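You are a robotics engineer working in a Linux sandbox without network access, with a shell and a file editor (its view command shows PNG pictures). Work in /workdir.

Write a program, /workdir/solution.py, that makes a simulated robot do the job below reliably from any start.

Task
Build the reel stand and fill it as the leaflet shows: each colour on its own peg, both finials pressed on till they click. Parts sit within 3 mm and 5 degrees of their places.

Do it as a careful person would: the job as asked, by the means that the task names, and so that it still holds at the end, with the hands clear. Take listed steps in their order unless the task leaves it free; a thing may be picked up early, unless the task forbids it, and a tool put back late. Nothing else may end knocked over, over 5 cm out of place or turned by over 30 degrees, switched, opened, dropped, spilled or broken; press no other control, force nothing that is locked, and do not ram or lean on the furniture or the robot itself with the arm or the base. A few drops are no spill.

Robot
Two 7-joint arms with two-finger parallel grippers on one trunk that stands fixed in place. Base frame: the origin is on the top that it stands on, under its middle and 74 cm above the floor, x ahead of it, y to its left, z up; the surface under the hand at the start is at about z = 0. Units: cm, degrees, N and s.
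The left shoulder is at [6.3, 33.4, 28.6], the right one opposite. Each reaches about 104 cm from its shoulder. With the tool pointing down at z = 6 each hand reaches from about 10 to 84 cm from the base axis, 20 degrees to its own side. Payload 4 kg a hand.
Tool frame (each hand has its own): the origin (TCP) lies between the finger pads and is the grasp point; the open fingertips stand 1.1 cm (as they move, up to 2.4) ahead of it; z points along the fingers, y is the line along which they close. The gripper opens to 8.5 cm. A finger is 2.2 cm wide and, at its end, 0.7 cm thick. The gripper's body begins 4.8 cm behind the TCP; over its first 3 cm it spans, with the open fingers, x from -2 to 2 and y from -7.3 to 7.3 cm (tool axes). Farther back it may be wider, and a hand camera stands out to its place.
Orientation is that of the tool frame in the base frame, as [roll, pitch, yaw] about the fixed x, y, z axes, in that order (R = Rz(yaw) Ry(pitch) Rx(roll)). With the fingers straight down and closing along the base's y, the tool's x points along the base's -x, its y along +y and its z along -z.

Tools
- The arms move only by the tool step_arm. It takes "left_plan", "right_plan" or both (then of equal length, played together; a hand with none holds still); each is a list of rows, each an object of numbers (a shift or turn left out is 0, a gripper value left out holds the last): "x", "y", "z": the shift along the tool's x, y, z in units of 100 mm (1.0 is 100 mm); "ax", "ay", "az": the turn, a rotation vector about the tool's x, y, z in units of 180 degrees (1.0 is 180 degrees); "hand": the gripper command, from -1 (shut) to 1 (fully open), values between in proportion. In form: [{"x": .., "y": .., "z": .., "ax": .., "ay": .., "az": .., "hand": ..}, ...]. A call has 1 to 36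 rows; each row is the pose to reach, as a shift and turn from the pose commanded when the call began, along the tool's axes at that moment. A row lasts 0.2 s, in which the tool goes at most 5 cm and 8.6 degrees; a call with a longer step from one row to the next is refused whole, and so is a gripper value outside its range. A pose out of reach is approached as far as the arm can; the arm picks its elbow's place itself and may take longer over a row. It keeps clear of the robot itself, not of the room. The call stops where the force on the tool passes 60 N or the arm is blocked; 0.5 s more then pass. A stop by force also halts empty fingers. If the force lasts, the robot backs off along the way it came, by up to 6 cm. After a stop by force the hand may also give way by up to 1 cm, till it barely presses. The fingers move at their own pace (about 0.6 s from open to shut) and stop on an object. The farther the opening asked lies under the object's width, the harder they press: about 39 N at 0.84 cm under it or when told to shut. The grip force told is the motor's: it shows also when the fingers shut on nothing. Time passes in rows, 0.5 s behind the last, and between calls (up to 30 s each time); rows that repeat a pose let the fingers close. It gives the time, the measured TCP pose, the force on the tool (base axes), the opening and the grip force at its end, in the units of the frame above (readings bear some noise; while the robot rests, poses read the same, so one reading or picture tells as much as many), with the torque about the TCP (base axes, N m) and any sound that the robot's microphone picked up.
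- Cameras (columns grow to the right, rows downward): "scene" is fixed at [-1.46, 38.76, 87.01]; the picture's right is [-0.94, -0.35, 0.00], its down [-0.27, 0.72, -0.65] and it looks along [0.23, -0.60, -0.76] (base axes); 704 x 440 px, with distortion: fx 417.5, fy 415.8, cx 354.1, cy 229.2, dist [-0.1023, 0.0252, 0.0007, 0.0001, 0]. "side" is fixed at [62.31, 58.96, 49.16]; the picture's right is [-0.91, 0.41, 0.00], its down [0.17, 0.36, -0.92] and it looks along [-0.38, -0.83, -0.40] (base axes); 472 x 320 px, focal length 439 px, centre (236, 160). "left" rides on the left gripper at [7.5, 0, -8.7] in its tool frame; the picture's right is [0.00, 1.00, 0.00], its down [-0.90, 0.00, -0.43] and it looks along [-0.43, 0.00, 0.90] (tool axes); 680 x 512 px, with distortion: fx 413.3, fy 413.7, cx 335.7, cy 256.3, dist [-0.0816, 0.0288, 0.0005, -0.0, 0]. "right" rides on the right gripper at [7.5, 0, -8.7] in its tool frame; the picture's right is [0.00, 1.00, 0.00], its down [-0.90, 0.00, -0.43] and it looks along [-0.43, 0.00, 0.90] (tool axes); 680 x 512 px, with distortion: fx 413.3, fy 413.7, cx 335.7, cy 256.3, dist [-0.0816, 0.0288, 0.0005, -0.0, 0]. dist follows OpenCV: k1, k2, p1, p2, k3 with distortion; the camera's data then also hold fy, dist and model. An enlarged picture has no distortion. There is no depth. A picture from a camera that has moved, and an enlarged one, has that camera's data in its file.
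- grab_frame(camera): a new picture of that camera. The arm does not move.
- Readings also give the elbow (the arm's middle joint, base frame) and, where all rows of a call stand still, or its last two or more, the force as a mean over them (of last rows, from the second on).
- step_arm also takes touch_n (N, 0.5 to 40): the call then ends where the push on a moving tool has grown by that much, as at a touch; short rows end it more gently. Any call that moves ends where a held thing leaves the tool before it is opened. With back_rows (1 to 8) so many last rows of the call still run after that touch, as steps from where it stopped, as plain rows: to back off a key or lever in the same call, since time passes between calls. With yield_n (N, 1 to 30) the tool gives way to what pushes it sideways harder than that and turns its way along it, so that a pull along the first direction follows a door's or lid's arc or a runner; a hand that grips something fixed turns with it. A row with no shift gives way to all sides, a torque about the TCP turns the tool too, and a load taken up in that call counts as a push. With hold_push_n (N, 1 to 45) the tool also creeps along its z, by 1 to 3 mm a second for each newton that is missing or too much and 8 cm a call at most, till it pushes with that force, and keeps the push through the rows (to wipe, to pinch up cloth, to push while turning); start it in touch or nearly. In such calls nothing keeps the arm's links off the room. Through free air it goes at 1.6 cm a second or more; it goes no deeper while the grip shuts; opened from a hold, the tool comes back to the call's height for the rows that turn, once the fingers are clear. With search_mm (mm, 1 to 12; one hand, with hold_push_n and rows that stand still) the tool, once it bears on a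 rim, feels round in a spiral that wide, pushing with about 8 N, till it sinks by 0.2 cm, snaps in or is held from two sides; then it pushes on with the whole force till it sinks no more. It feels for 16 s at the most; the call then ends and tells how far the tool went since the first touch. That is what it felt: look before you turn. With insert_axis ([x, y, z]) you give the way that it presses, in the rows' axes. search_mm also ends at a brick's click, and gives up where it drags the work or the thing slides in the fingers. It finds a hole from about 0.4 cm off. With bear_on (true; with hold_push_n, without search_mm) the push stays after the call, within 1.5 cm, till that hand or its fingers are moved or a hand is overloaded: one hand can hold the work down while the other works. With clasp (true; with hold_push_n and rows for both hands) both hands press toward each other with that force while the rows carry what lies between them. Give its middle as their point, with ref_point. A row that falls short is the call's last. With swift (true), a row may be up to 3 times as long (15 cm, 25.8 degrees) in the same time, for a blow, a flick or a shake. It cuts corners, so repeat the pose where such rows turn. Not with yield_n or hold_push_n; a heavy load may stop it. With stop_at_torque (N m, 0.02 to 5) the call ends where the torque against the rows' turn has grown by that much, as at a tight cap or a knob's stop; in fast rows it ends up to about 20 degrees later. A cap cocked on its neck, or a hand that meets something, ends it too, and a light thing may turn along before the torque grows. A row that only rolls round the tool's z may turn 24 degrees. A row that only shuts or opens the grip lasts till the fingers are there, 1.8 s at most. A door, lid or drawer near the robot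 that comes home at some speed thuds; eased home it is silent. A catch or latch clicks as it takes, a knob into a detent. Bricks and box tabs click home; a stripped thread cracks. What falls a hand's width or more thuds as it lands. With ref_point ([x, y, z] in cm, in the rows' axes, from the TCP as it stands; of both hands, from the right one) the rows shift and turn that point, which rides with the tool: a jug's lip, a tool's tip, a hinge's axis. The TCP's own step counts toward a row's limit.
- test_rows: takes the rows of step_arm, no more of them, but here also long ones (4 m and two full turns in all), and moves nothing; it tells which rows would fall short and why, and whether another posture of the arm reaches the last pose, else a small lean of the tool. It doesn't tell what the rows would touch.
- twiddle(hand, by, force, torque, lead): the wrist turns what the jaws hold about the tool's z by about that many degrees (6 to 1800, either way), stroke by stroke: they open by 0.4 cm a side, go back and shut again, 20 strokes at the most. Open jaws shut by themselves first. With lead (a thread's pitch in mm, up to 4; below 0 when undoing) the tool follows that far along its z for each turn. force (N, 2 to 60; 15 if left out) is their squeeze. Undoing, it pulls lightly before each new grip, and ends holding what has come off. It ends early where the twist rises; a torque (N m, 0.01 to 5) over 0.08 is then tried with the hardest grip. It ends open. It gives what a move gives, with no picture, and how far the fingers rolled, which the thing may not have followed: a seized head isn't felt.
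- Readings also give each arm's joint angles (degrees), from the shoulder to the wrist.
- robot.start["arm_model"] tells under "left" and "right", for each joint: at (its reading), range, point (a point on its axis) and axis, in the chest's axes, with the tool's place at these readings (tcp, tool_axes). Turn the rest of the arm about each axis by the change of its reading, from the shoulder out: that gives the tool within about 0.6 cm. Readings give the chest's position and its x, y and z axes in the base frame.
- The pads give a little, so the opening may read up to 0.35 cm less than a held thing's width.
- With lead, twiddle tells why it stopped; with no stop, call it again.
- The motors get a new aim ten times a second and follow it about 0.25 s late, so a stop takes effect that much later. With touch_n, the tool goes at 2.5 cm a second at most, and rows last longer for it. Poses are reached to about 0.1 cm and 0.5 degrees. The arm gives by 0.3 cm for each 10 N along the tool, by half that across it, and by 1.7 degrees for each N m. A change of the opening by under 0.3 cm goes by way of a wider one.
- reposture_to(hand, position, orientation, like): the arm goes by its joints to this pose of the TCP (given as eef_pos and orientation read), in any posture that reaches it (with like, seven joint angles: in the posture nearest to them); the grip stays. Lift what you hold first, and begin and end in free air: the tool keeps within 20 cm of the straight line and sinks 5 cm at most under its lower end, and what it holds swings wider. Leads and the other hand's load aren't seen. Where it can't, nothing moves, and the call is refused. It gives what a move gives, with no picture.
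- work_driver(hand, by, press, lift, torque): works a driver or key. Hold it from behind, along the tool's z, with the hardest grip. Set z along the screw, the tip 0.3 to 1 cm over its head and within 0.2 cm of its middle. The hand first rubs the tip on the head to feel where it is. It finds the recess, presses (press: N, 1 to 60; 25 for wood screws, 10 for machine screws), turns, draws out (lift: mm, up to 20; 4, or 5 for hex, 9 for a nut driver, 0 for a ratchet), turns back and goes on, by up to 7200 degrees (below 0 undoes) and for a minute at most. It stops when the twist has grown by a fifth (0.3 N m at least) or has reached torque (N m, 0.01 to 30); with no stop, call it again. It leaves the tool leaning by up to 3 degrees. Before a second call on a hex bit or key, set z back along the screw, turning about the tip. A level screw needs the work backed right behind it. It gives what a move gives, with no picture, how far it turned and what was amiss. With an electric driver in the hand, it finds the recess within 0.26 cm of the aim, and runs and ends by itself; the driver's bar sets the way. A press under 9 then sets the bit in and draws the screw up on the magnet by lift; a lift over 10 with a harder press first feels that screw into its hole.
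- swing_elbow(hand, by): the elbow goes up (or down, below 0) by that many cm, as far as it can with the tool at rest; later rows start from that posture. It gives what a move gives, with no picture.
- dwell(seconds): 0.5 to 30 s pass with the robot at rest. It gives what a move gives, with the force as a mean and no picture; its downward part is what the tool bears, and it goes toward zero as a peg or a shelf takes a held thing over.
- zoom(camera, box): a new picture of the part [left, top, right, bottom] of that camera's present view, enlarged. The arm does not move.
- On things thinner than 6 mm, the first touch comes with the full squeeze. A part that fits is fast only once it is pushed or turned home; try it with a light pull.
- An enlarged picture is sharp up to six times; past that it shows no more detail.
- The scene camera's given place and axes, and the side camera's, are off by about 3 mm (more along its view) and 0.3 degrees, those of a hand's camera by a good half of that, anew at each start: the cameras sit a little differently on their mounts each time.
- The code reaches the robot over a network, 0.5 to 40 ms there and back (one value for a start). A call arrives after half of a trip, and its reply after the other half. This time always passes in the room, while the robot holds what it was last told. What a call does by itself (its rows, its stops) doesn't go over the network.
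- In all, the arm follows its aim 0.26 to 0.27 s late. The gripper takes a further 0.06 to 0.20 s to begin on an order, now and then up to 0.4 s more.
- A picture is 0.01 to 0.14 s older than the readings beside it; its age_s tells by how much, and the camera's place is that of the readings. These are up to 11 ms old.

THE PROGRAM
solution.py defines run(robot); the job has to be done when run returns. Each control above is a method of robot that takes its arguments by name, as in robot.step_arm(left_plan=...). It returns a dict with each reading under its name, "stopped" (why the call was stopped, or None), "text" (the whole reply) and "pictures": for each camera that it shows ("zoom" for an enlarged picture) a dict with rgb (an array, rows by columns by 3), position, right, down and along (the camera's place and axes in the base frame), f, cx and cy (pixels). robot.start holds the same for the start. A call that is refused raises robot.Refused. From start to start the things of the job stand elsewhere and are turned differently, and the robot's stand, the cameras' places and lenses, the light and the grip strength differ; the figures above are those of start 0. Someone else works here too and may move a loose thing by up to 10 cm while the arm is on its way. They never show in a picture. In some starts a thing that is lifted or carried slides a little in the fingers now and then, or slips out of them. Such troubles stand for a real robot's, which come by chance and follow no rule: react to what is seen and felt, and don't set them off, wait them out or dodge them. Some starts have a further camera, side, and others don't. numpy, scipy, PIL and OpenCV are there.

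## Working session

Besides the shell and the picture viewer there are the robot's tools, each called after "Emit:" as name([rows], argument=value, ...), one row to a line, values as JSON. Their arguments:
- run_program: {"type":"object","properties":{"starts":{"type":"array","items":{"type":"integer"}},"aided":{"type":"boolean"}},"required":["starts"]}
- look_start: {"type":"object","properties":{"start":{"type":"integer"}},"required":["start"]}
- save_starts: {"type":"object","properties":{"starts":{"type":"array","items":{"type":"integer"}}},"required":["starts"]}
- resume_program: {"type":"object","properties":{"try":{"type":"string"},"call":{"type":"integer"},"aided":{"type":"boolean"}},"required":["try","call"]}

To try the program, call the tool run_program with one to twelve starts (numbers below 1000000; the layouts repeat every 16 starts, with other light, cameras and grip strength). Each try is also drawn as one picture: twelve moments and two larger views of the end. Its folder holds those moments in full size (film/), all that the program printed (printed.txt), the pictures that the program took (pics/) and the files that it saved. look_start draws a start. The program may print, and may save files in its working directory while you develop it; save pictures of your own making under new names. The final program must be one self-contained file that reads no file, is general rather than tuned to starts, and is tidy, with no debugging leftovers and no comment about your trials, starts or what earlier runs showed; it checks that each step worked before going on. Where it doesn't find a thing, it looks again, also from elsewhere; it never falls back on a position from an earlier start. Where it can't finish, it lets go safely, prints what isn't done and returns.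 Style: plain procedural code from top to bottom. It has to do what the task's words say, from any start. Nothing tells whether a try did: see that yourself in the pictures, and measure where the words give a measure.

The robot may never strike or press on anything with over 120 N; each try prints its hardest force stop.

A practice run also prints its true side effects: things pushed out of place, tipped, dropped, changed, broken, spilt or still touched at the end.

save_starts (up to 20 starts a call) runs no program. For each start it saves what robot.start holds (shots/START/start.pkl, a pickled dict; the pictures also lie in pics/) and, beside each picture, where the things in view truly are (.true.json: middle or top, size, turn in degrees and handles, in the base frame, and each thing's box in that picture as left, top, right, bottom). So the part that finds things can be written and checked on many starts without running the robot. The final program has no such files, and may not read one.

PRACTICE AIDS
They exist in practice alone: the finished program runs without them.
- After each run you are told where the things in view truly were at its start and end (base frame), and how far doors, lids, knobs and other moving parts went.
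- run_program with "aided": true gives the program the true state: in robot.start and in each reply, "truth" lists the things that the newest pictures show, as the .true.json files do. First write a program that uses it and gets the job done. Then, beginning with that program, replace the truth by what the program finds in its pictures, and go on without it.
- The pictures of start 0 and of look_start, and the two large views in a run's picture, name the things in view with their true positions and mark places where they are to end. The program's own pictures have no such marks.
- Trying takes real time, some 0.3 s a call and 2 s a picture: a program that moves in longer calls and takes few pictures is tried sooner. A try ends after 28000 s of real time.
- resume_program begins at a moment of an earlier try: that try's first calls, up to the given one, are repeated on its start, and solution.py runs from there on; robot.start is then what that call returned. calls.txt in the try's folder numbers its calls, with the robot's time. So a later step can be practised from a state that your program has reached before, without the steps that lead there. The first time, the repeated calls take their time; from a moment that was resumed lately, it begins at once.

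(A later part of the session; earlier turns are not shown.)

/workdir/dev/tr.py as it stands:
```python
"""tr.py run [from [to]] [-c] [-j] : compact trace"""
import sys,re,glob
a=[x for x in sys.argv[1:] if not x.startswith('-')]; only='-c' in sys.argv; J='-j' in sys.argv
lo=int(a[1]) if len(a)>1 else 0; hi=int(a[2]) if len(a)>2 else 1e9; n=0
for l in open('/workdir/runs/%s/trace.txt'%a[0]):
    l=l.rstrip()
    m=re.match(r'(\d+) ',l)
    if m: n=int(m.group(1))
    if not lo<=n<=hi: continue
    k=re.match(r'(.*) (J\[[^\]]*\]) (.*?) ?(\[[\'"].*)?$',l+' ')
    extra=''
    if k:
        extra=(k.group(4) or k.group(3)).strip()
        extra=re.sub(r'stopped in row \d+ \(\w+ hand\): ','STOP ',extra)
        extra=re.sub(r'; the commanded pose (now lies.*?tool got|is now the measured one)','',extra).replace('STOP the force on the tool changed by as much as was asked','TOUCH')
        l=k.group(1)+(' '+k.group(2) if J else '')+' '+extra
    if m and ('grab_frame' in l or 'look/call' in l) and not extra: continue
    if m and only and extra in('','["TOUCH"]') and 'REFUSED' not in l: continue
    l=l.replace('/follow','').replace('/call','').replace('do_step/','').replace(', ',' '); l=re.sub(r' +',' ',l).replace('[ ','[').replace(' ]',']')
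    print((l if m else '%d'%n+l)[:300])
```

```bash
cd /workdir && python3 dev/tr.py 012_start0 134 160 | cut -c1-170; echo ...; python3 dev/tr.py 012_start0 226 236 | cut -c1-170;  echo ...; python3 dev/tr.py 012_start0 573 604 | cut -c1-220
```

```text
134 t252 glide r p[19.62 -57.89 4.29] F[0.2 -0.3 0.0] w5.27 g0 
135 t253 take/settle r p[19.58 -57.88 4.41] F[0.3 0.0 -0.5] w5.27 g0 
136 t254 set_opening r p[19.59 -57.9 4.41] F[0.0 0.8 0.3] w2.77 g38 
137 t256 glide r p[19.65 -57.89 13.5] F[-0.9 0.0 -0.5] w2.77 g39 
138 t262 travel r p[20.75 -20.23 23.34] F[0.5 0.5 -0.8] w2.77 g39 
140 # stand [0.1 -0.03 -0.11] -0.09 [0. 0. 0.01 0.01] 0.87 1053
140 # load [0.27 -0.06 -0.48] [0.12 -1.04 0.05] [0.02 0.01 0.03 0.22 0.17 0.67] 0.78 88
141 t265 glide r p[21.03 -19.93 17.8] F[0.0 0.1 0.4] w2.77 g39 
142 t266 insert/settle r p[20.96 -19.9 17.42] F[0.6 0.5 0.4] w2.77 g39 
144 # stand [0.03 0.03 -0.05] 0.02 [0. 0. 0.01 0.01] 0.94 804
144 # load [-0.02 0. 0.06] [-0.05 0. -0.02] [0.02 0.01 0.03 0.23 0.17 0.67] 0.74 88
145 t268 insert/settle r p[20.95 -19.94 17.03] F[0.1 0.1 -1.4] w2.77 g39 
146 t269 insert/settle r p[21.01 -19.91 16.65] F[0.3 -0.2 0.8] w2.77 g38 
146 # entry [0. 0.01 -0.] [0.24 -0.02 0.06]
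147 t272 glide r p[21.01 -19.92 14.24] F[-0.6 -0.5 1.1] w2.77 g39 ["TOUCH"]
147 # left 0.59
148 t274 push r p[20.99 -19.9 14.22] F[0.3 -1.3 15.2] w2.77 g39 
148 # pushed 0.57
149 t277 glide r p[20.96 -19.85 22.25] F[0.3 0.8 -0.5] w2.77 g39 
151 # stand [-0. 0.03 -0.02] -0.05 [0. 0. 0.01 0.01] 0.79 1015
151 # load [-0. 0. 0.02] [0.01 -0.02 0.] [0.02 0.01 0.03 0.23 0.17 0.67] 0.77 90
152 t280 glide r p[20.96 -19.81 17.51] F[0.9 0.0 -0.1] w2.77 g39 
153 t281 insert/settle r p[20.98 -19.8 17.52] F[-0.4 -0.2 -0.6] w2.77 g39 
155 # stand [-0.02 -0.01 -0.02] 0.01 [0. 0. 0.01 0.01] 0.90 806
155 # load [-0. -0. 0.] [0. -0. 0.] [0.02 0.01 0.03 0.23 0.17 0.67] 0.73 91
156 t283 insert/settle r p[20.97 -19.82 17.0] F[0.0 -1.4 -0.5] w2.77 g39 
157 t284 insert/settle r p[20.99 -19.83 16.68] F[-0.6 -1.0 -0.4] w2.77 g39 
157 # entry [-0.01 0. 0.02] [0.01 0.21 -0.13]
158 t287 glide r p[20.99 -19.88 14.23] F[-0.4 -0.3 0.1] w2.77 g39 ["TOUCH"]
158 # left 0.57
159 t289 push r p[21.01 -19.85 14.21] F[-1.8 -1.6 13.5] w2.77 g38 
159 # pushed 0.55
160 t292 glide r p[20.98 -19.76 22.14] F[-0.9 -1.2 -0.8] w2.77 g39 
...
226 # doubtful reel [50.72 -58.83] 0.74 122
226 # found reel [50.76 -58.85 0.] 0.45
227 t417 set_opening r p[51.66 -50.55 12.93] F[-0.8 -0.5 -0.3] w5.34 g0 
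228 t421 glide r p[51.64 -50.6 3.82] F[0.0 0.2 -0.4] w5.34 g0 
229 t423 glide r p[51.64 -50.52 12.93] F[-0.1 0.3 -0.3] w5.34 g0 
229 # STEP orange reel right ('right' 2) [51.9 -50.83] None
230 t426 travel r p[52.15 -50.74 12.9] F[-0.8 0.4 -0.1] w5.34 g0 
233 t428 set_opening r p[52.14 -50.74 12.91] F[-0.1 -0.4 -1.2] w5.34 g0 
234 t432 glide r p[52.03 -50.75 3.82] F[-0.1 0.0 0.2] w5.34 g0 
235 t435 glide r p[52.15 -50.86 12.99] F[0.5 0.5 -0.4] w5.34 g0 
235 # STEP orange reel right ('right' 3) [51.84 -50.8] None
236 t439 travel r p[51.96 -51.1 13.04] F[0.1 -0.7 -0.1] w5.34 g0 
...
573 t1031 set_opening r p[59.94 -58.11 11.9] F[-0.3 0.8 0.3] w4.60 g0 
574 t1036 glide r p[60.02 -57.97 2.73] F[-0.9 0.4 -0.2] w4.60 g0 
575 t1036 take/settle r p[60.03 -57.98 2.78] F[-0.7 0.7 0.2] w4.60 g0 
576 t1038 set_opening r p[60.03 -57.98 2.78] F[0.6 0.4 -0.5] w2.18 g38 
577 t1040 glide r p[60.03 -57.88 11.85] F[0.0 0.9 -0.2] w2.18 g39 
578 t1048 travel r p[18.15 -16.0 28.38] F[0.1 -0.6 0.7] w2.18 g39 
580 # stand [-0.03 -0.05 0.07] -0.10 [0. 0. 0.01 0.02] 0.72 1280
580 # load [0.15 -0.09 -0.3] [0.12 -2.98 0.01] [0.02 0.01 0.03 0.3 0.44 0.7] 0.95 61
581 t1052 glide r p[17.82 -16.13 21.16] F[0.5 0.8 0.4] w2.18 g38 
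582 t1052 insert/settle r p[17.93 -16.08 20.89] F[0.3 0.1 -0.7] w2.18 g38 
584 # stand [0.01 0.06 0.15] 0.14 [0. 0. 0.01 0.02] 0.68 1099
584 # load [-0.06 0.01 0.1] [-0.32 -1.09 -0.05] [0.02 0.01 0.03 0.32 0.6 0.7] 0.89 60
585 t1055 insert/settle r p[17.89 -16.11 20.51] F[-0.4 0.2 0.0] w2.18 g39 
586 t1056 insert/settle r p[17.92 -16.08 20.21] F[1.2 0.8 -0.5] w2.18 g39 
586 # entry [0.01 0.02 0.05] [0.21 -0.22 -0.03]
587 t1057 glide r p[17.96 -16.09 19.48] F[0.6 1.6 1.0] w2.18 g39 ['heard: snap' "TOUCH"]
587 # left 0.22
588 t1060 push r p[18.15 -15.86 19.12] F[-1.0 -2.2 29.7] w2.09 g39 
588 # pushed -0.14
589 t1062 set_opening r p[18.11 -15.94 19.14] F[-0.3 0.4 0.2] w3.71 g0 
590 t1064 glide r p[18.06 -16.01 26.98] F[-0.4 -0.3 -0.5] w3.71 g0 
592 # stand [-0.01 -0.03 0.1] -0.09 [0. 0. 0.01 0.02] 0.70 1407
592 # seated left finial [0.2 0.08 0.24] [0. 0. 0.] 0.32 0.07 0.82 64
592 # STEP right finial right ('right' 0) [45.29 -65.29] None
593 t1072 travel r p[45.14 -65.6 11.2] F[0.3 0.1 -0.2] w4.50 g0 
596 t1074 set_opening r p[45.14 -65.61 11.24] F[-0.2 -0.3 0.5] w4.50 g0 
597 t1079 glide r p[45.24 -65.68 2.2] F[-0.6 -0.8 1.1] w4.50 g0 
598 t1081 glide r p[45.23 -65.52 11.09] F[0.5 -0.6 -0.2] w4.50 g0 
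598 # STEP right finial right ('right' 1) [45.4 -65.24] None
599 t1083 travel r p[45.0 -65.38 11.34] F[-0.4 0.4 -0.6] w4.50 g0 
602 t1086 set_opening r p[45.0 -65.39 11.34] F[-1.1 0.9 -0.6] w4.50 g0 
603 t1090 glide r p[45.07 -65.6 2.42] F[0.0 0.7 1.8] w4.50 g0 
604 t1092 glide r p[45.11 -65.33 11.26] F[0.2 0.5 -0.3] w4.50 g0 
604 # STEP right finial right ('right' 2) [45.4 -65.27] None
```

```bash
cd /workdir && wc -l src/* && cat src/10_geometry.py src/15_parts.py
```

```text
   65 src/10_geometry.py
   93 src/15_parts.py
  292 src/20_arms.py
  206 src/30_pictures.py
  225 src/40_finding.py
  121 src/50_survey.py
   92 src/60_planning.py
  142 src/70_handling.py
  128 src/80_begin.py
 1364 total
"""Builds the reel stand and fills it as its leaflet shows.

Lengths are in cm and angles in degrees; a pose is a 4 x 4 matrix. The parts are found in the hand
cameras' pictures by fitting their edges, every grasp and way is checked against a model of the arms
and of the room, and every step is checked by sight before the next one begins.
"""
import cv2
import numpy as np
from scipy.optimize import linear_sum_assignment
from scipy.spatial.transform import Rotation

# ------------------------------------------------------------------------------------------ poses


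def shift(x=0.0, y=0.0, z=0.0):
    pose = np.eye(4)
    pose[:3, 3] = x, y, z
    return pose


def turn(x=0.0, y=0.0, z=0.0):
    """The pose turned by this rotation vector."""
    pose = np.eye(4)
    pose[:3, :3] = cv2.Rodrigues(np.radians([x, y, z]))[0]
    return pose


def inverse(pose):
    return np.linalg.inv(pose)


def carry(pose, points):
    return np.asarray(points, float) @ pose[:3, :3].T + pose[:3, 3]


def unit(vectors):
    return vectors / (np.linalg.norm(vectors, axis=-1, keepdims=True) + 1e-12)


def wrap(angle):
    return (angle + 180) % 360 - 180


def bearing(x, y):
    return np.degrees(np.arctan2(y, x))


def turn_of(pose):
    return Rotation.from_matrix(pose[:3, :3]).as_rotvec(degrees=True)


def angle_between(a, b):
    return np.degrees(np.arccos(np.clip(np.sum(unit(np.asarray(a)) * unit(np.asarray(b)), -1), -1, 1)))


def gap_between(a, b):
    return np.linalg.norm(a[:3, 3] - b[:3, 3])


def blend(a, b, share):
    """The pose that lies this share of the straight way from a to b."""
    step = inverse(a) @ b
    return a @ shift(*share * step[:3, 3]) @ turn(*share * turn_of(step))


# ------------------------------------------------------------------------------------------ parts
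# A solid is (middle, half sizes, 1 for an upright cylinder or 0 for a box). An edge sample is (point,
# direction, radius, shade): with a radius it stands for the outline of a round thing about that point,
# and its shade tells which side is the lighter one, if that is known.
# The stand's x runs to the right and its y to the back, as seen from its front.

# The reels in the leaflet's order, by rows from the top left, each with its label's tint: the logarithms
# of red over green, of blue over green, and of its brightness over that of the reel's white rim.
TINTS = {"red": (0.96, -0.04, -0.66), "orange": (0.62, -0.68, -0.46), "yellow": (0.18, -1.02, -0.3),
         "green": (-0.49, -0.43, -0.68), "teal": (-0.73, -0.03, -0.53), "blue": (-0.16, 0.54, -0.64),
         "purple": (0.39, 0.55, -0.54), "pink": (0.45, 0.12, -0.15), "white": (0.05, -0.06, 0.0),
         "grey": (0.05, -0.06, -0.3), "brown": (0.36, -0.29, -0.78), "black": (0.05, -0.06, -1.0)}
SLOT_X, SLOT_FLOOR, BASE_TOP = 10.5, 1.0, 1.8
STEPS = ((4.0, 7.5), (-1.0, 5.0), (-6.0, 2.5))
POST_Y, POST_TOP, PIN_TOP, PIN_LENGTH = 7.5, 13.5, 16.8, 1.7
PEGS_X = (-6.9, -2.3, 2.3, 6.9)
RAIL_TOP, PEG_TOP, BAR_TOP, REEL_TOP, REEL_RADIUS = 1.2, 4.4, 2.2, 4.4, 1.45
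KNOB_Z, KNOB_RADIUS, NECK_RADIUS = 1.8, 1.08, 0.89


def box(x0, x1, y0, y1, z0, z1):
    return [(x0 + x1) / 2, (y0 + y1) / 2, (z0 + z1) / 2, (x1 - x0) / 2, (y1 - y0) / 2, (z1 - z0) / 2, 0]


def cylinder(x, y, radius, z0, z1):
    return [x, y, (z0 + z1) / 2, radius, radius, (z1 - z0) / 2, 1]


def line(a, b, spacing=0.4, radius=0.0, shade=0):
    a, b = np.array(a, float), np.array(b, float)
    count = max(2, int(round(np.linalg.norm(b - a) / spacing)))
    return np.array([[*a + (i + 0.5) / count * (b - a), *unit(b - a), radius, shade] for i in range(count)])


def oblong(x0, x1, y0, y1, z, shade=0):
    corners = [(x0, y0, z), (x1, y0, z), (x1, y1, z), (x0, y1, z)]
    return np.vstack([line(corners[i - 1], corners[i], 0.5 if size > 6 else 0.25, shade=shade)
                      for i, size in enumerate((y1 - y0, x1 - x0) * 2)])


def ring(x, y, z, radius, count, shade=0, bulge=0.0):
    return np.array([[x + radius * np.cos(a), y + radius * np.sin(a), z, -np.sin(a), np.cos(a), 0, bulge, shade]
                     for a in np.arange(count) * 2 * np.pi / count])


def rod(x, y, radius, z0, z1):
    return np.vstack([line((x, y, z0), (x, y, z1), 0.25, side * radius) for side in (-1, 1)])


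SOLIDS = {
    "base": np.array([box(-12.5, 12.5, -9.7, 9.7, 0, BASE_TOP)]),
    "cheek": np.array([box(-0.9, 0.9, y - 2.5, 8.5, 0, z) for y, z in STEPS]
                      + [box(-0.9, 0.9, 6.5, 8.5, 0, POST_TOP), cylinder(0, POST_Y, 0.3, POST_TOP, PIN_TOP)]
                      + [cylinder(0, y, 0.3, z, z + PIN_LENGTH) for y, z in STEPS]),
    "rail": np.array([box(-12, 12, -1.8, 1.8, 0, RAIL_TOP)]
                     + [cylinder(x, 0, 0.275, RAIL_TOP, PEG_TOP) for x in PEGS_X]),
    "bar": np.array([box(-12, 12, -0.9, 0.9, 0, BAR_TOP)]),
    "reel": np.array([cylinder(0, 0, 1.38, 0, REEL_TOP), cylinder(0, 0, REEL_RADIUS, 4.2, REEL_TOP)]),
    "finial": np.array([cylinder(0, 0, NECK_RADIUS, 0, 2.25), cylinder(0, 0, 1.06, 1.7, 1.9),
                        cylinder(0, 0, 0.45, 2.2, 2.6)]),
    "leaflet": np.array([box(x + 0.6, 16, -20.9, 20.9, 0, 1.73 * x + 1) for x in np.arange(0, 15.5, 1.25)]),
}
EDGES = {
    "base": np.vstack([oblong(-12.5, 12.5, -9.7, 9.7, BASE_TOP, 1)]
                      + [oblong(x - 0.96, x + 0.96, -8.56, 8.56, BASE_TOP, -1) for x in (-SLOT_X, SLOT_X)]),
    "cheek": np.vstack([oblong(-0.9, 0.9, y - 2.5, y + 2.5, z) for y, z in STEPS]
                       + [oblong(-0.9, 0.9, 6.5, 8.5, POST_TOP), rod(0, POST_Y, 0.3, POST_TOP, PIN_TOP - 0.3)]
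                       + [rod(0, y, 0.3, z, z + PIN_LENGTH - 0.3) for y, z in STEPS]
                       + [line((x, y, low), (x, y, high)) for x in (-0.9, 0.9)
                          for y, low, high in ((-8.5, 0.5, 2.5), (-3.5, 2.5, 5.0), (1.5, 5.0, 7.5),
                                               (6.5, 7.5, POST_TOP), (8.5, 0.5, POST_TOP))]),
    "rail": np.vstack([oblong(-12, 12, -1.8, 1.8, RAIL_TOP)]
                      + [ring(x, 0, RAIL_TOP, 0.38, 12, -1) for x in (-SLOT_X, SLOT_X)]
                      + [rod(x, 0, 0.275, RAIL_TOP, PEG_TOP - 0.3) for x in PEGS_X]),
    "bar": np.vstack([oblong(-12, 12, -0.9, 0.9, BAR_TOP)]
                     + [ring(x, 0, BAR_TOP, 0.38, 16, -1) for x in (-SLOT_X, SLOT_X)]),
    "reel": np.vstack([ring(0, 0, REEL_TOP, REEL_RADIUS, 48, 1), ring(0, 0, REEL_TOP, 1.35, 12, -1),
                       ring(0, 0, REEL_TOP, 0.52, 8, 1), ring(0, 0, REEL_TOP, 0.39, 20, -1),
                       ring(0, 0, 0.2, 1.39, 32, -1), rod(0, 0, 1.39, 0.5, 3.9)]),
    "finial": np.vstack([ring(0, 0, KNOB_Z, KNOB_RADIUS - 0.82, 48, bulge=0.82), ring(0, 0, 0, NECK_RADIUS, 32, -1),
                         rod(0, 0, NECK_RADIUS, 0.1, 1.1)]),
    "leaflet": np.vstack([line((0, -21, 0.2), (0, 21, 0.2), 0.6, shade=-1)]
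                         + [line((0, y, 0.2), (9, y, 15.8), 0.8) for y in (-21, 21)]),
}

OUTLINES = {kind: level[::len(level) // 100 + 1] for kind, edges in EDGES.items()
            for level in [edges[(edges[:, 5] == 0) & (edges[:, 6] == 0)]]}
OUTLINES.update(reel=np.vstack([ring(0, 0, REEL_TOP, REEL_RADIUS, 40, 1), ring(0, 0, REEL_TOP, 0.39, 16, -1)]),
                finial=ring(0, 0, KNOB_Z, KNOB_RADIUS + 0.05, 32, -1))
YAWS = {"base": range(0, 180, 2), "cheek": range(0, 360, 2), "rail": range(0, 180, 2), "bar": range(0, 180, 2),
        "reel": [0], "finial": [0], "leaflet": range(-40, 41)}
COUNTS = {"base": 1, "cheek": 2, "rail": 3, "bar": 1, "reel": 12, "finial": 2}
ROUND = ("reel", "finial")
```

```bash
cd /workdir && cat src/20_arms.py
```

```text
# ------------------------------------------------------------------------------------------ arm model

SIDES = {"left": 1, "right": -1}
OTHER = {"left": "right", "right": "left"}
UPPER_ARM, FOREARM, HAND_LENGTH, FULL_OPENING = 42.08, 31.44, 30.95, 8.5
JOINT_LOW = np.array([-165, -35, -170, 14, -120, 14, -167])
JOINT_HIGH = np.array([165, 110, 170, 141, 120, 113, 167])
DOWNWARD = turn(x=180)
MOUNT = shift(7.5, 0, -8.7) @ turn(y=-25.5) @ turn(z=90)
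TRUNK = np.array([cylinder(0, 0, 6.0, 0, 11), box(-11, 5, -4, 4, 6, 13), cylinder(-1, 0, 3.5, 0, 100)]
                 + [cylinder(6, y, 5.0, 0, 22) for y in (-33, 33)]
                 + [cylinder(6, y, 7.5, 21, 34) for y in (-33, 33)])

# What is known of the arms, of the parts, and of the room around them.
ARMS, THINGS, WORLD = {}, [], {}


def shoulder(hand):
    return np.array([6.0, 33.0 * SIDES[hand], 28.6])


def tool_pose(point, heading, pitch=0.0):
    """The tool with its camera toward heading; with a pitch of 25 the camera looks straight down."""
    return shift(*point) @ turn(z=heading) @ turn(y=-pitch) @ DOWNWARD


def postures(hand, poses):
    """Joint angles, elbows and wrists for these tool poses, with the elbow up."""
    wrist = poses[:, :3, 3] - HAND_LENGTH * poses[:, :3, 2]
    reach = wrist - shoulder(hand)
    length = np.linalg.norm(reach, axis=1)
    bend = np.arccos(np.clip((length ** 2 - UPPER_ARM ** 2 - FOREARM ** 2) / (2 * UPPER_ARM * FOREARM), -1, 1))
    swing = np.arctan2(reach[:, 1], reach[:, 0])
    lean = np.arccos(reach[:, 2] / length) - np.arctan2(FOREARM * np.sin(bend), UPPER_ARM + FOREARM * np.cos(bend))
    outward, up = np.c_[np.cos(swing), np.sin(swing), 0 * swing], np.array([0, 0, 1.0])
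    elbow = shoulder(hand) + UPPER_ARM * (np.sin(lean)[:, None] * outward + np.cos(lean)[:, None] * up)
    along = np.sin(lean + bend)[:, None] * outward + np.cos(lean + bend)[:, None] * up
    across = np.cross(up, outward)
    rest = np.stack([np.cross(across, along), across, along], 1) @ poses[:, :3, :3]
    side = SIDES[hand]
    joints = np.c_[-side * swing, lean, 0 * swing, bend, side * np.arctan2(rest[:, 1, 2], rest[:, 0, 2]),
                   np.arccos(np.clip(rest[:, 2, 2], -1, 1)), side * np.arctan2(-rest[:, 2, 1], rest[:, 2, 0])]
    return np.degrees(joints), elbow, wrist


def joint_room(hand, poses):
    """For each pose, how many degrees the tightest joint has left."""
    joints = postures(hand, poses)[0]
    return np.minimum(joints - JOINT_LOW, JOINT_HIGH - joints).min(1)


def fingertip(opening):
    """How far the fingertips stand ahead of the tool's origin."""
    return np.sqrt(5.715 ** 2 - (opening / 2 - 0.5) ** 2) - 3.27


def finger_balls(opening):
    """The fingers and the palm as balls (middle, radius) in the tool's frame."""
    half, tip = opening / 2, fingertip(opening)
    finger = [[x, half + 0.35, tip - z, 0.35] for x in (-0.8, 0, 0.8) for z in np.linspace(0.3, 3.4, 6)]
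    finger += [[x, half + 0.95, tip - z, 0.4] for x in (-0.4, 0.4) for z in np.linspace(1.0, 3.6, 5)]
    for x in (-1, 0, 1):
        finger += [[0.7 * x, half + y, tip - z, 0.7] for y, z in ((0.7, 4.4), (1.7, 4.9))]
        for s in np.linspace(0, 1, 5):
            finger.append([(0.7 + 0.6 * s) * x, (half + 2.6) * (1 - s) + 6.2 * s, tip - 5.2 - 4.5 * s, 0.75])
            finger.append([(0.9 + 0.4 * s) * x, (half + 0.4) * (1 - s) + 1.4 * s, tip - 5.6 - 4.0 * s, 0.7])
    finger = np.array(finger)
    palm = [[0, y, z, 1.7] for y, z in ((-0.8, -6.5), (0.8, -6.5), (-2.6, -8.5), (2.6, -8.5))]
    return np.vstack([finger, finger * [1, -1, 1, 1], palm])


HAND_BALLS = np.array([[0, 0, -z, 4.7] for z in (12.5, 16, 20, 24)]
                      + [[-4.2, y, -z, 1.7] for y in (-0.8, 0.8) for z in (9.2, 11.4)]
                      + [[8.1, 0, -10, 2.7], [5.3, 0, -11.4, 1.5], [0, 0, -28, 6], [0, 0, -31, 7]]
                      + [[5.6, y, -15.5, 3.6] for y in (-2.2, 2.2)])


def part_balls(kind):
    """Balls that fill a part, in its own frame."""
    balls = []
    for solid in SOLIDS[kind]:
        radius = solid[3:6].min()
        spans = [np.linspace(radius - half, half - radius, int(np.ceil((half - radius) / 0.7)) + 1)
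                 for half in solid[3:6]]
        balls += [[*solid[:3] + offset, radius] for offset in np.stack(np.meshgrid(*spans), -1).reshape(-1, 3)]
    return np.array(balls)


def carried_balls(pose, balls):
    return np.c_[carry(pose, balls[:, :3]), balls[:, 3]]


def link_middles(hand, elbows, wrists):
    shares = np.linspace(0, 1, 7)[1:, None, None]
    return np.concatenate([shoulder(hand) + shares[2:] * (elbows - shoulder(hand)),
                           elbows + shares * (wrists - elbows)]).swapaxes(0, 1)


def arm_balls(hand):
    """The whole arm as it stands now."""
    arm, pose = ARMS[hand], hand_pose(hand)
    links = link_middles(hand, arm["elbow"][None], carry(pose, [[0, 0, -HAND_LENGTH]]))[0]
    gripper = np.vstack([HAND_BALLS, [[0, y, z, 3.5] for y in (-4, 4) for z in (-1, -6)]])
    return np.vstack([np.c_[links, np.full(len(links), 6.5)], carried_balls(pose, gripper)])


def distance_to(pose, solids, points):
    """The distance of each point from the nearest of these solids."""
    local = (points - pose[:3, 3]) @ pose[:3, :3]
    nearest = np.full(points.shape[:-1], np.inf)
    for solid in solids:
        x, y, z = (np.abs(local[..., i] - solid[i]) for i in range(3))
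        outside = [np.hypot(x, y) - solid[3], z - solid[5]] if solid[6] else [x - solid[3], y - solid[4], z - solid[5]]
        distance = np.sqrt(sum(np.maximum(o, 0) ** 2 for o in outside)) + np.minimum(np.maximum.reduce(outside), 0)
        nearest = np.minimum(nearest, distance)
    return nearest


def bodies(but=()):
    """Pose and solids of every part that stands or lies somewhere."""
    return [(thing["pose"], SOLIDS[thing["kind"]]) for thing in THINGS
            if thing["state"] in ("loose", "placed") and not any(thing is one for one in but)]


def held_bodies():
    return [(hand_pose(hand) @ arm["holds"]["in_hand"], SOLIDS[arm["holds"]["kind"]])
            for hand, arm in ARMS.items() if arm["holds"] is not None]


def room():
    return WORLD["leaflets"] + WORLD["walls"]


def clearance(hand, poses, opening, load=None, but=()):
    """For each pose, how near arm, hand and load come to anything (6 at most)."""
    balls = np.vstack([finger_balls(opening), HAND_BALLS] + ([] if load is None else [load]))
    _, elbows, wrists = postures(hand, poses)
    links = link_middles(hand, elbows, wrists)
    points = np.concatenate([balls[:, :3] @ poses[:, :3, :3].swapaxes(1, 2) + poses[:, None, :3, 3], links], 1)
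    radii = np.broadcast_to(np.r_[balls[:, 3], np.full(links.shape[1], 6.5)], points.shape[:2])
    gaps = np.where(radii > 0.45, np.minimum(points[..., 2] - radii, 6.0), 6.0)
    obstacles = bodies(but) + room() + WORLD["unknown"] + [(np.eye(4), solid[None]) for solid in TRUNK]
    obstacles += [(np.eye(4), np.array([cylinder(x, y, r, z - 0.8 * r, z + 0.8 * r)]))
                  for x, y, z, r in arm_balls(OTHER[hand]) if OTHER[hand] not in but]
    for pose, solids in obstacles:
        middles, spans = carry(pose, solids[:, :3]), solids[:, 3:6] @ np.abs(pose[:3, :3]).T
        low, high, slack = (middles - spans).min(0), (middles + spans).max(0), radii + gaps.min(1, keepdims=True)
        near = np.logical_and.reduce([(points[..., i] + slack > low[i]) & (points[..., i] - slack < high[i])
                                      for i in range(3)])
        gaps[near] = np.minimum(gaps[near], distance_to(pose, solids, points[near]) - radii[near])
    return gaps.min(1)


# ------------------------------------------------------------------------------------------ moving


def note(reply):
    """Takes the readings of a reply into what is known of the arms."""
    for hand, arm in ARMS.items():
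        arm["reading"] = shift(*reply[hand + "_eef_pos"])
        arm["reading"][:3, :3] = Rotation.from_euler("xyz", reply[hand + "_orientation"], degrees=True).as_matrix()
        arm.update(joints=np.array(reply[hand + "_joint angles"]), elbow=np.array(reply[hand + "_elbow"]),
                   opening=reply[hand + "_grip_width"], force=np.array(reply[hand + "_wrist_force"]))
    return reply


def hand_pose(hand):
    """The tool's pose in the frame in which its camera sees the parts."""
    return shift(*-ARMS[hand]["bias"]) @ ARMS[hand]["reading"]


def follow(robot, hand, poses, opening=None, **options):
    """Moves through these poses, one to a row, and gives the last reply."""
    arm = ARMS[hand]
    for first in range(0, len(poses), 36):
        rows = []
        for pose in poses[first:first + 36]:
            aim = shift(*arm["bias"]) @ pose
            step = inverse(arm["aim"]) @ aim
            rows.append(dict(zip(("x", "y", "z", "ax", "ay", "az"), np.r_[step[:3, 3] / 10, turn_of(step) / 180].tolist())))
            if opening is not None:
                rows[-1]["hand"] = float(np.clip(2 * opening / FULL_OPENING - 1, -1, 1))
        reply = note(robot.step_arm(**{hand + "_plan": rows}, **options))
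        short = gap_between(aim, arm["reading"]) > 1.5 or np.linalg.norm(turn_of(inverse(aim) @ arm["reading"])) > 4
        if reply["stopped"] or short:
            arm["aim"] = arm["reading"]
            break
        arm["aim"] = aim
    return reply


def aimed_pose(hand):
    return shift(*-ARMS[hand]["bias"]) @ ARMS[hand]["aim"]


def paced(poses, pace):
    """Rows along a chain of poses that start and end gently and go pace cm a row at most."""
    costs = [max(gap_between(a, b) / pace, np.linalg.norm(turn_of(inverse(a) @ b)) / min(8.0, 4 * pace))
             for a, b in zip(poses, poses[1:])]
    marks = np.r_[0, np.cumsum(np.array(costs) + 1e-6)]
    count = 1
    while True:
        speeds = np.minimum(1, np.minimum(np.arange(count) + 0.7, np.arange(count)[::-1] + 0.5) / 3)
        if speeds.sum() >= marks[-1]:
            break
        count += 1
    places = np.interp(np.cumsum(speeds) / speeds.sum() * marks[-1], marks, np.arange(len(marks)))
    before = np.minimum(places.astype(int), len(poses) - 2)
    return [blend(poses[i], poses[i + 1], place - i) for i, place in zip(before, places)]


def glide(robot, hand, goal, pace=2.0, **options):
    """Moves straight to the goal."""
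    return follow(robot, hand, paced([aimed_pose(hand), goal], pace), **options)


def set_opening(robot, hand, opening):
    return follow(robot, hand, [aimed_pose(hand)] * 3, opening)


def settle(robot, hand, goal, like=None):
    """Goes to a pose by the joints, which ends more exactly than rows do. False if the arm can't."""
    arm = ARMS[hand]
    aim = shift(*arm["bias"]) @ goal
    try:
        reply = note(robot.reposture_to(
            hand=hand, position=aim[:3, 3].tolist(), like=(arm["joints"] if like is None else like).tolist(),
            orientation=Rotation.from_matrix(aim[:3, :3]).as_euler("xyz", degrees=True).tolist()))
    except robot.Refused:
        return False
    arm["aim"] = arm["reading"] if reply["stopped"] else aim
    return not reply["stopped"]


def to_polar(hand, pose, last_joint):
    """A pose as bearing and distance from the arm's foot, height, two tilts, and spin as the wrist counts it."""
    x, y, _ = pose[:3, 3] - shoulder(hand)
    local = turn(z=-bearing(x, y)) @ pose
    tilt = unit(np.cross([0, 0, -1.0], local[:3, 2])) * angle_between([0, 0, -1.0], local[:3, 2])
    spin = bearing(*(turn(*-tilt) @ local)[:2, 0])
    near = -SIDES[hand] * last_joint
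    return np.array([bearing(x, y), np.hypot(x, y), pose[2, 3], tilt[0], tilt[1], near + wrap(spin - near)])


def from_polar(hand, polar):
    return (shift(*shoulder(hand)[:2]) @ turn(z=polar[0]) @ shift(polar[1], 0, polar[2])
            @ turn(polar[3], polar[4]) @ turn(z=polar[5]) @ DOWNWARD)


def load_balls(hand):
    thing = ARMS[hand]["holds"]
    return None if thing is None else carried_balls(thing["in_hand"], part_balls(thing["kind"]))


def plan_way(hand, goal, opening):
    """Legs (up, over, down) of the lowest way to the goal that is free, or None."""
    start, load = aimed_pose(hand), load_balls(hand)
    a = to_polar(hand, start, ARMS[hand]["joints"][6])
    b = to_polar(hand, goal, postures(hand, goal[None])[0][0, 6])
    ends = np.minimum(clearance(hand, np.array([start, goal]), opening, load), 0.4) - 0.3
    least_room = min(joint_room(hand, start[None])[0] - 1, -3)
    count = int(max(gap_between(start, goal) / 2, np.abs(b - a)[[0, 3, 4, 5]].max() / 6)) + 2
    shares = np.linspace(0, 1, count)
    detours = sorted(((rise, bulge) for rise in range(0, 36, 4) for bulge in (0, 8, -8, 16, -16)),
                     key=lambda detour: detour[0] + 1.5 * abs(detour[1]))
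    best = (0.3, None)
    for rise, bulge in detours:
        over = a + shares[:, None] * (b - a)
        over[:, 1] += bulge * np.sin(np.pi * shares)
        over[:, 2] = max(a[2], b[2]) + rise
        up, down = (np.linspace(p, q, int(abs(q[2] - p[2]) / 2) + 2) for p, q in ((a, over[0]), (over[-1], b)))
        legs = [np.array([from_polar(hand, polar) for polar in leg]) for leg in (up, over, down)]
        if joint_room(hand, np.concatenate(legs)).min() < least_room:
            continue
        gap = clearance(hand, legs[1], opening, load).min()
        if gap > best[0] and all(clearance(hand, legs[i], opening, load).min() >= ends[i // 2] for i in (0, 2)):
            best = (gap, legs)
            if gap >= 2:
                break
    return best[1]


def travel(robot, hand, goal, opening=None):
    """Goes to the goal on a free way. False if there is none, or if the arm doesn't arrive."""
    legs = plan_way(hand, goal, max(ARMS[hand]["opening"], opening or 0))
    if legs is None:
        dbg("no way", hand, aimed_pose(hand)[:3, 3], goal[:3, 3])
        return False
    pace = 4.0 if ARMS[hand]["holds"] is None else 3.0
    reply = follow(robot, hand, [row for leg in legs for row in paced(leg, pace)], opening)
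    return not reply["stopped"] and gap_between(hand_pose(hand), goal) < 1.0
```

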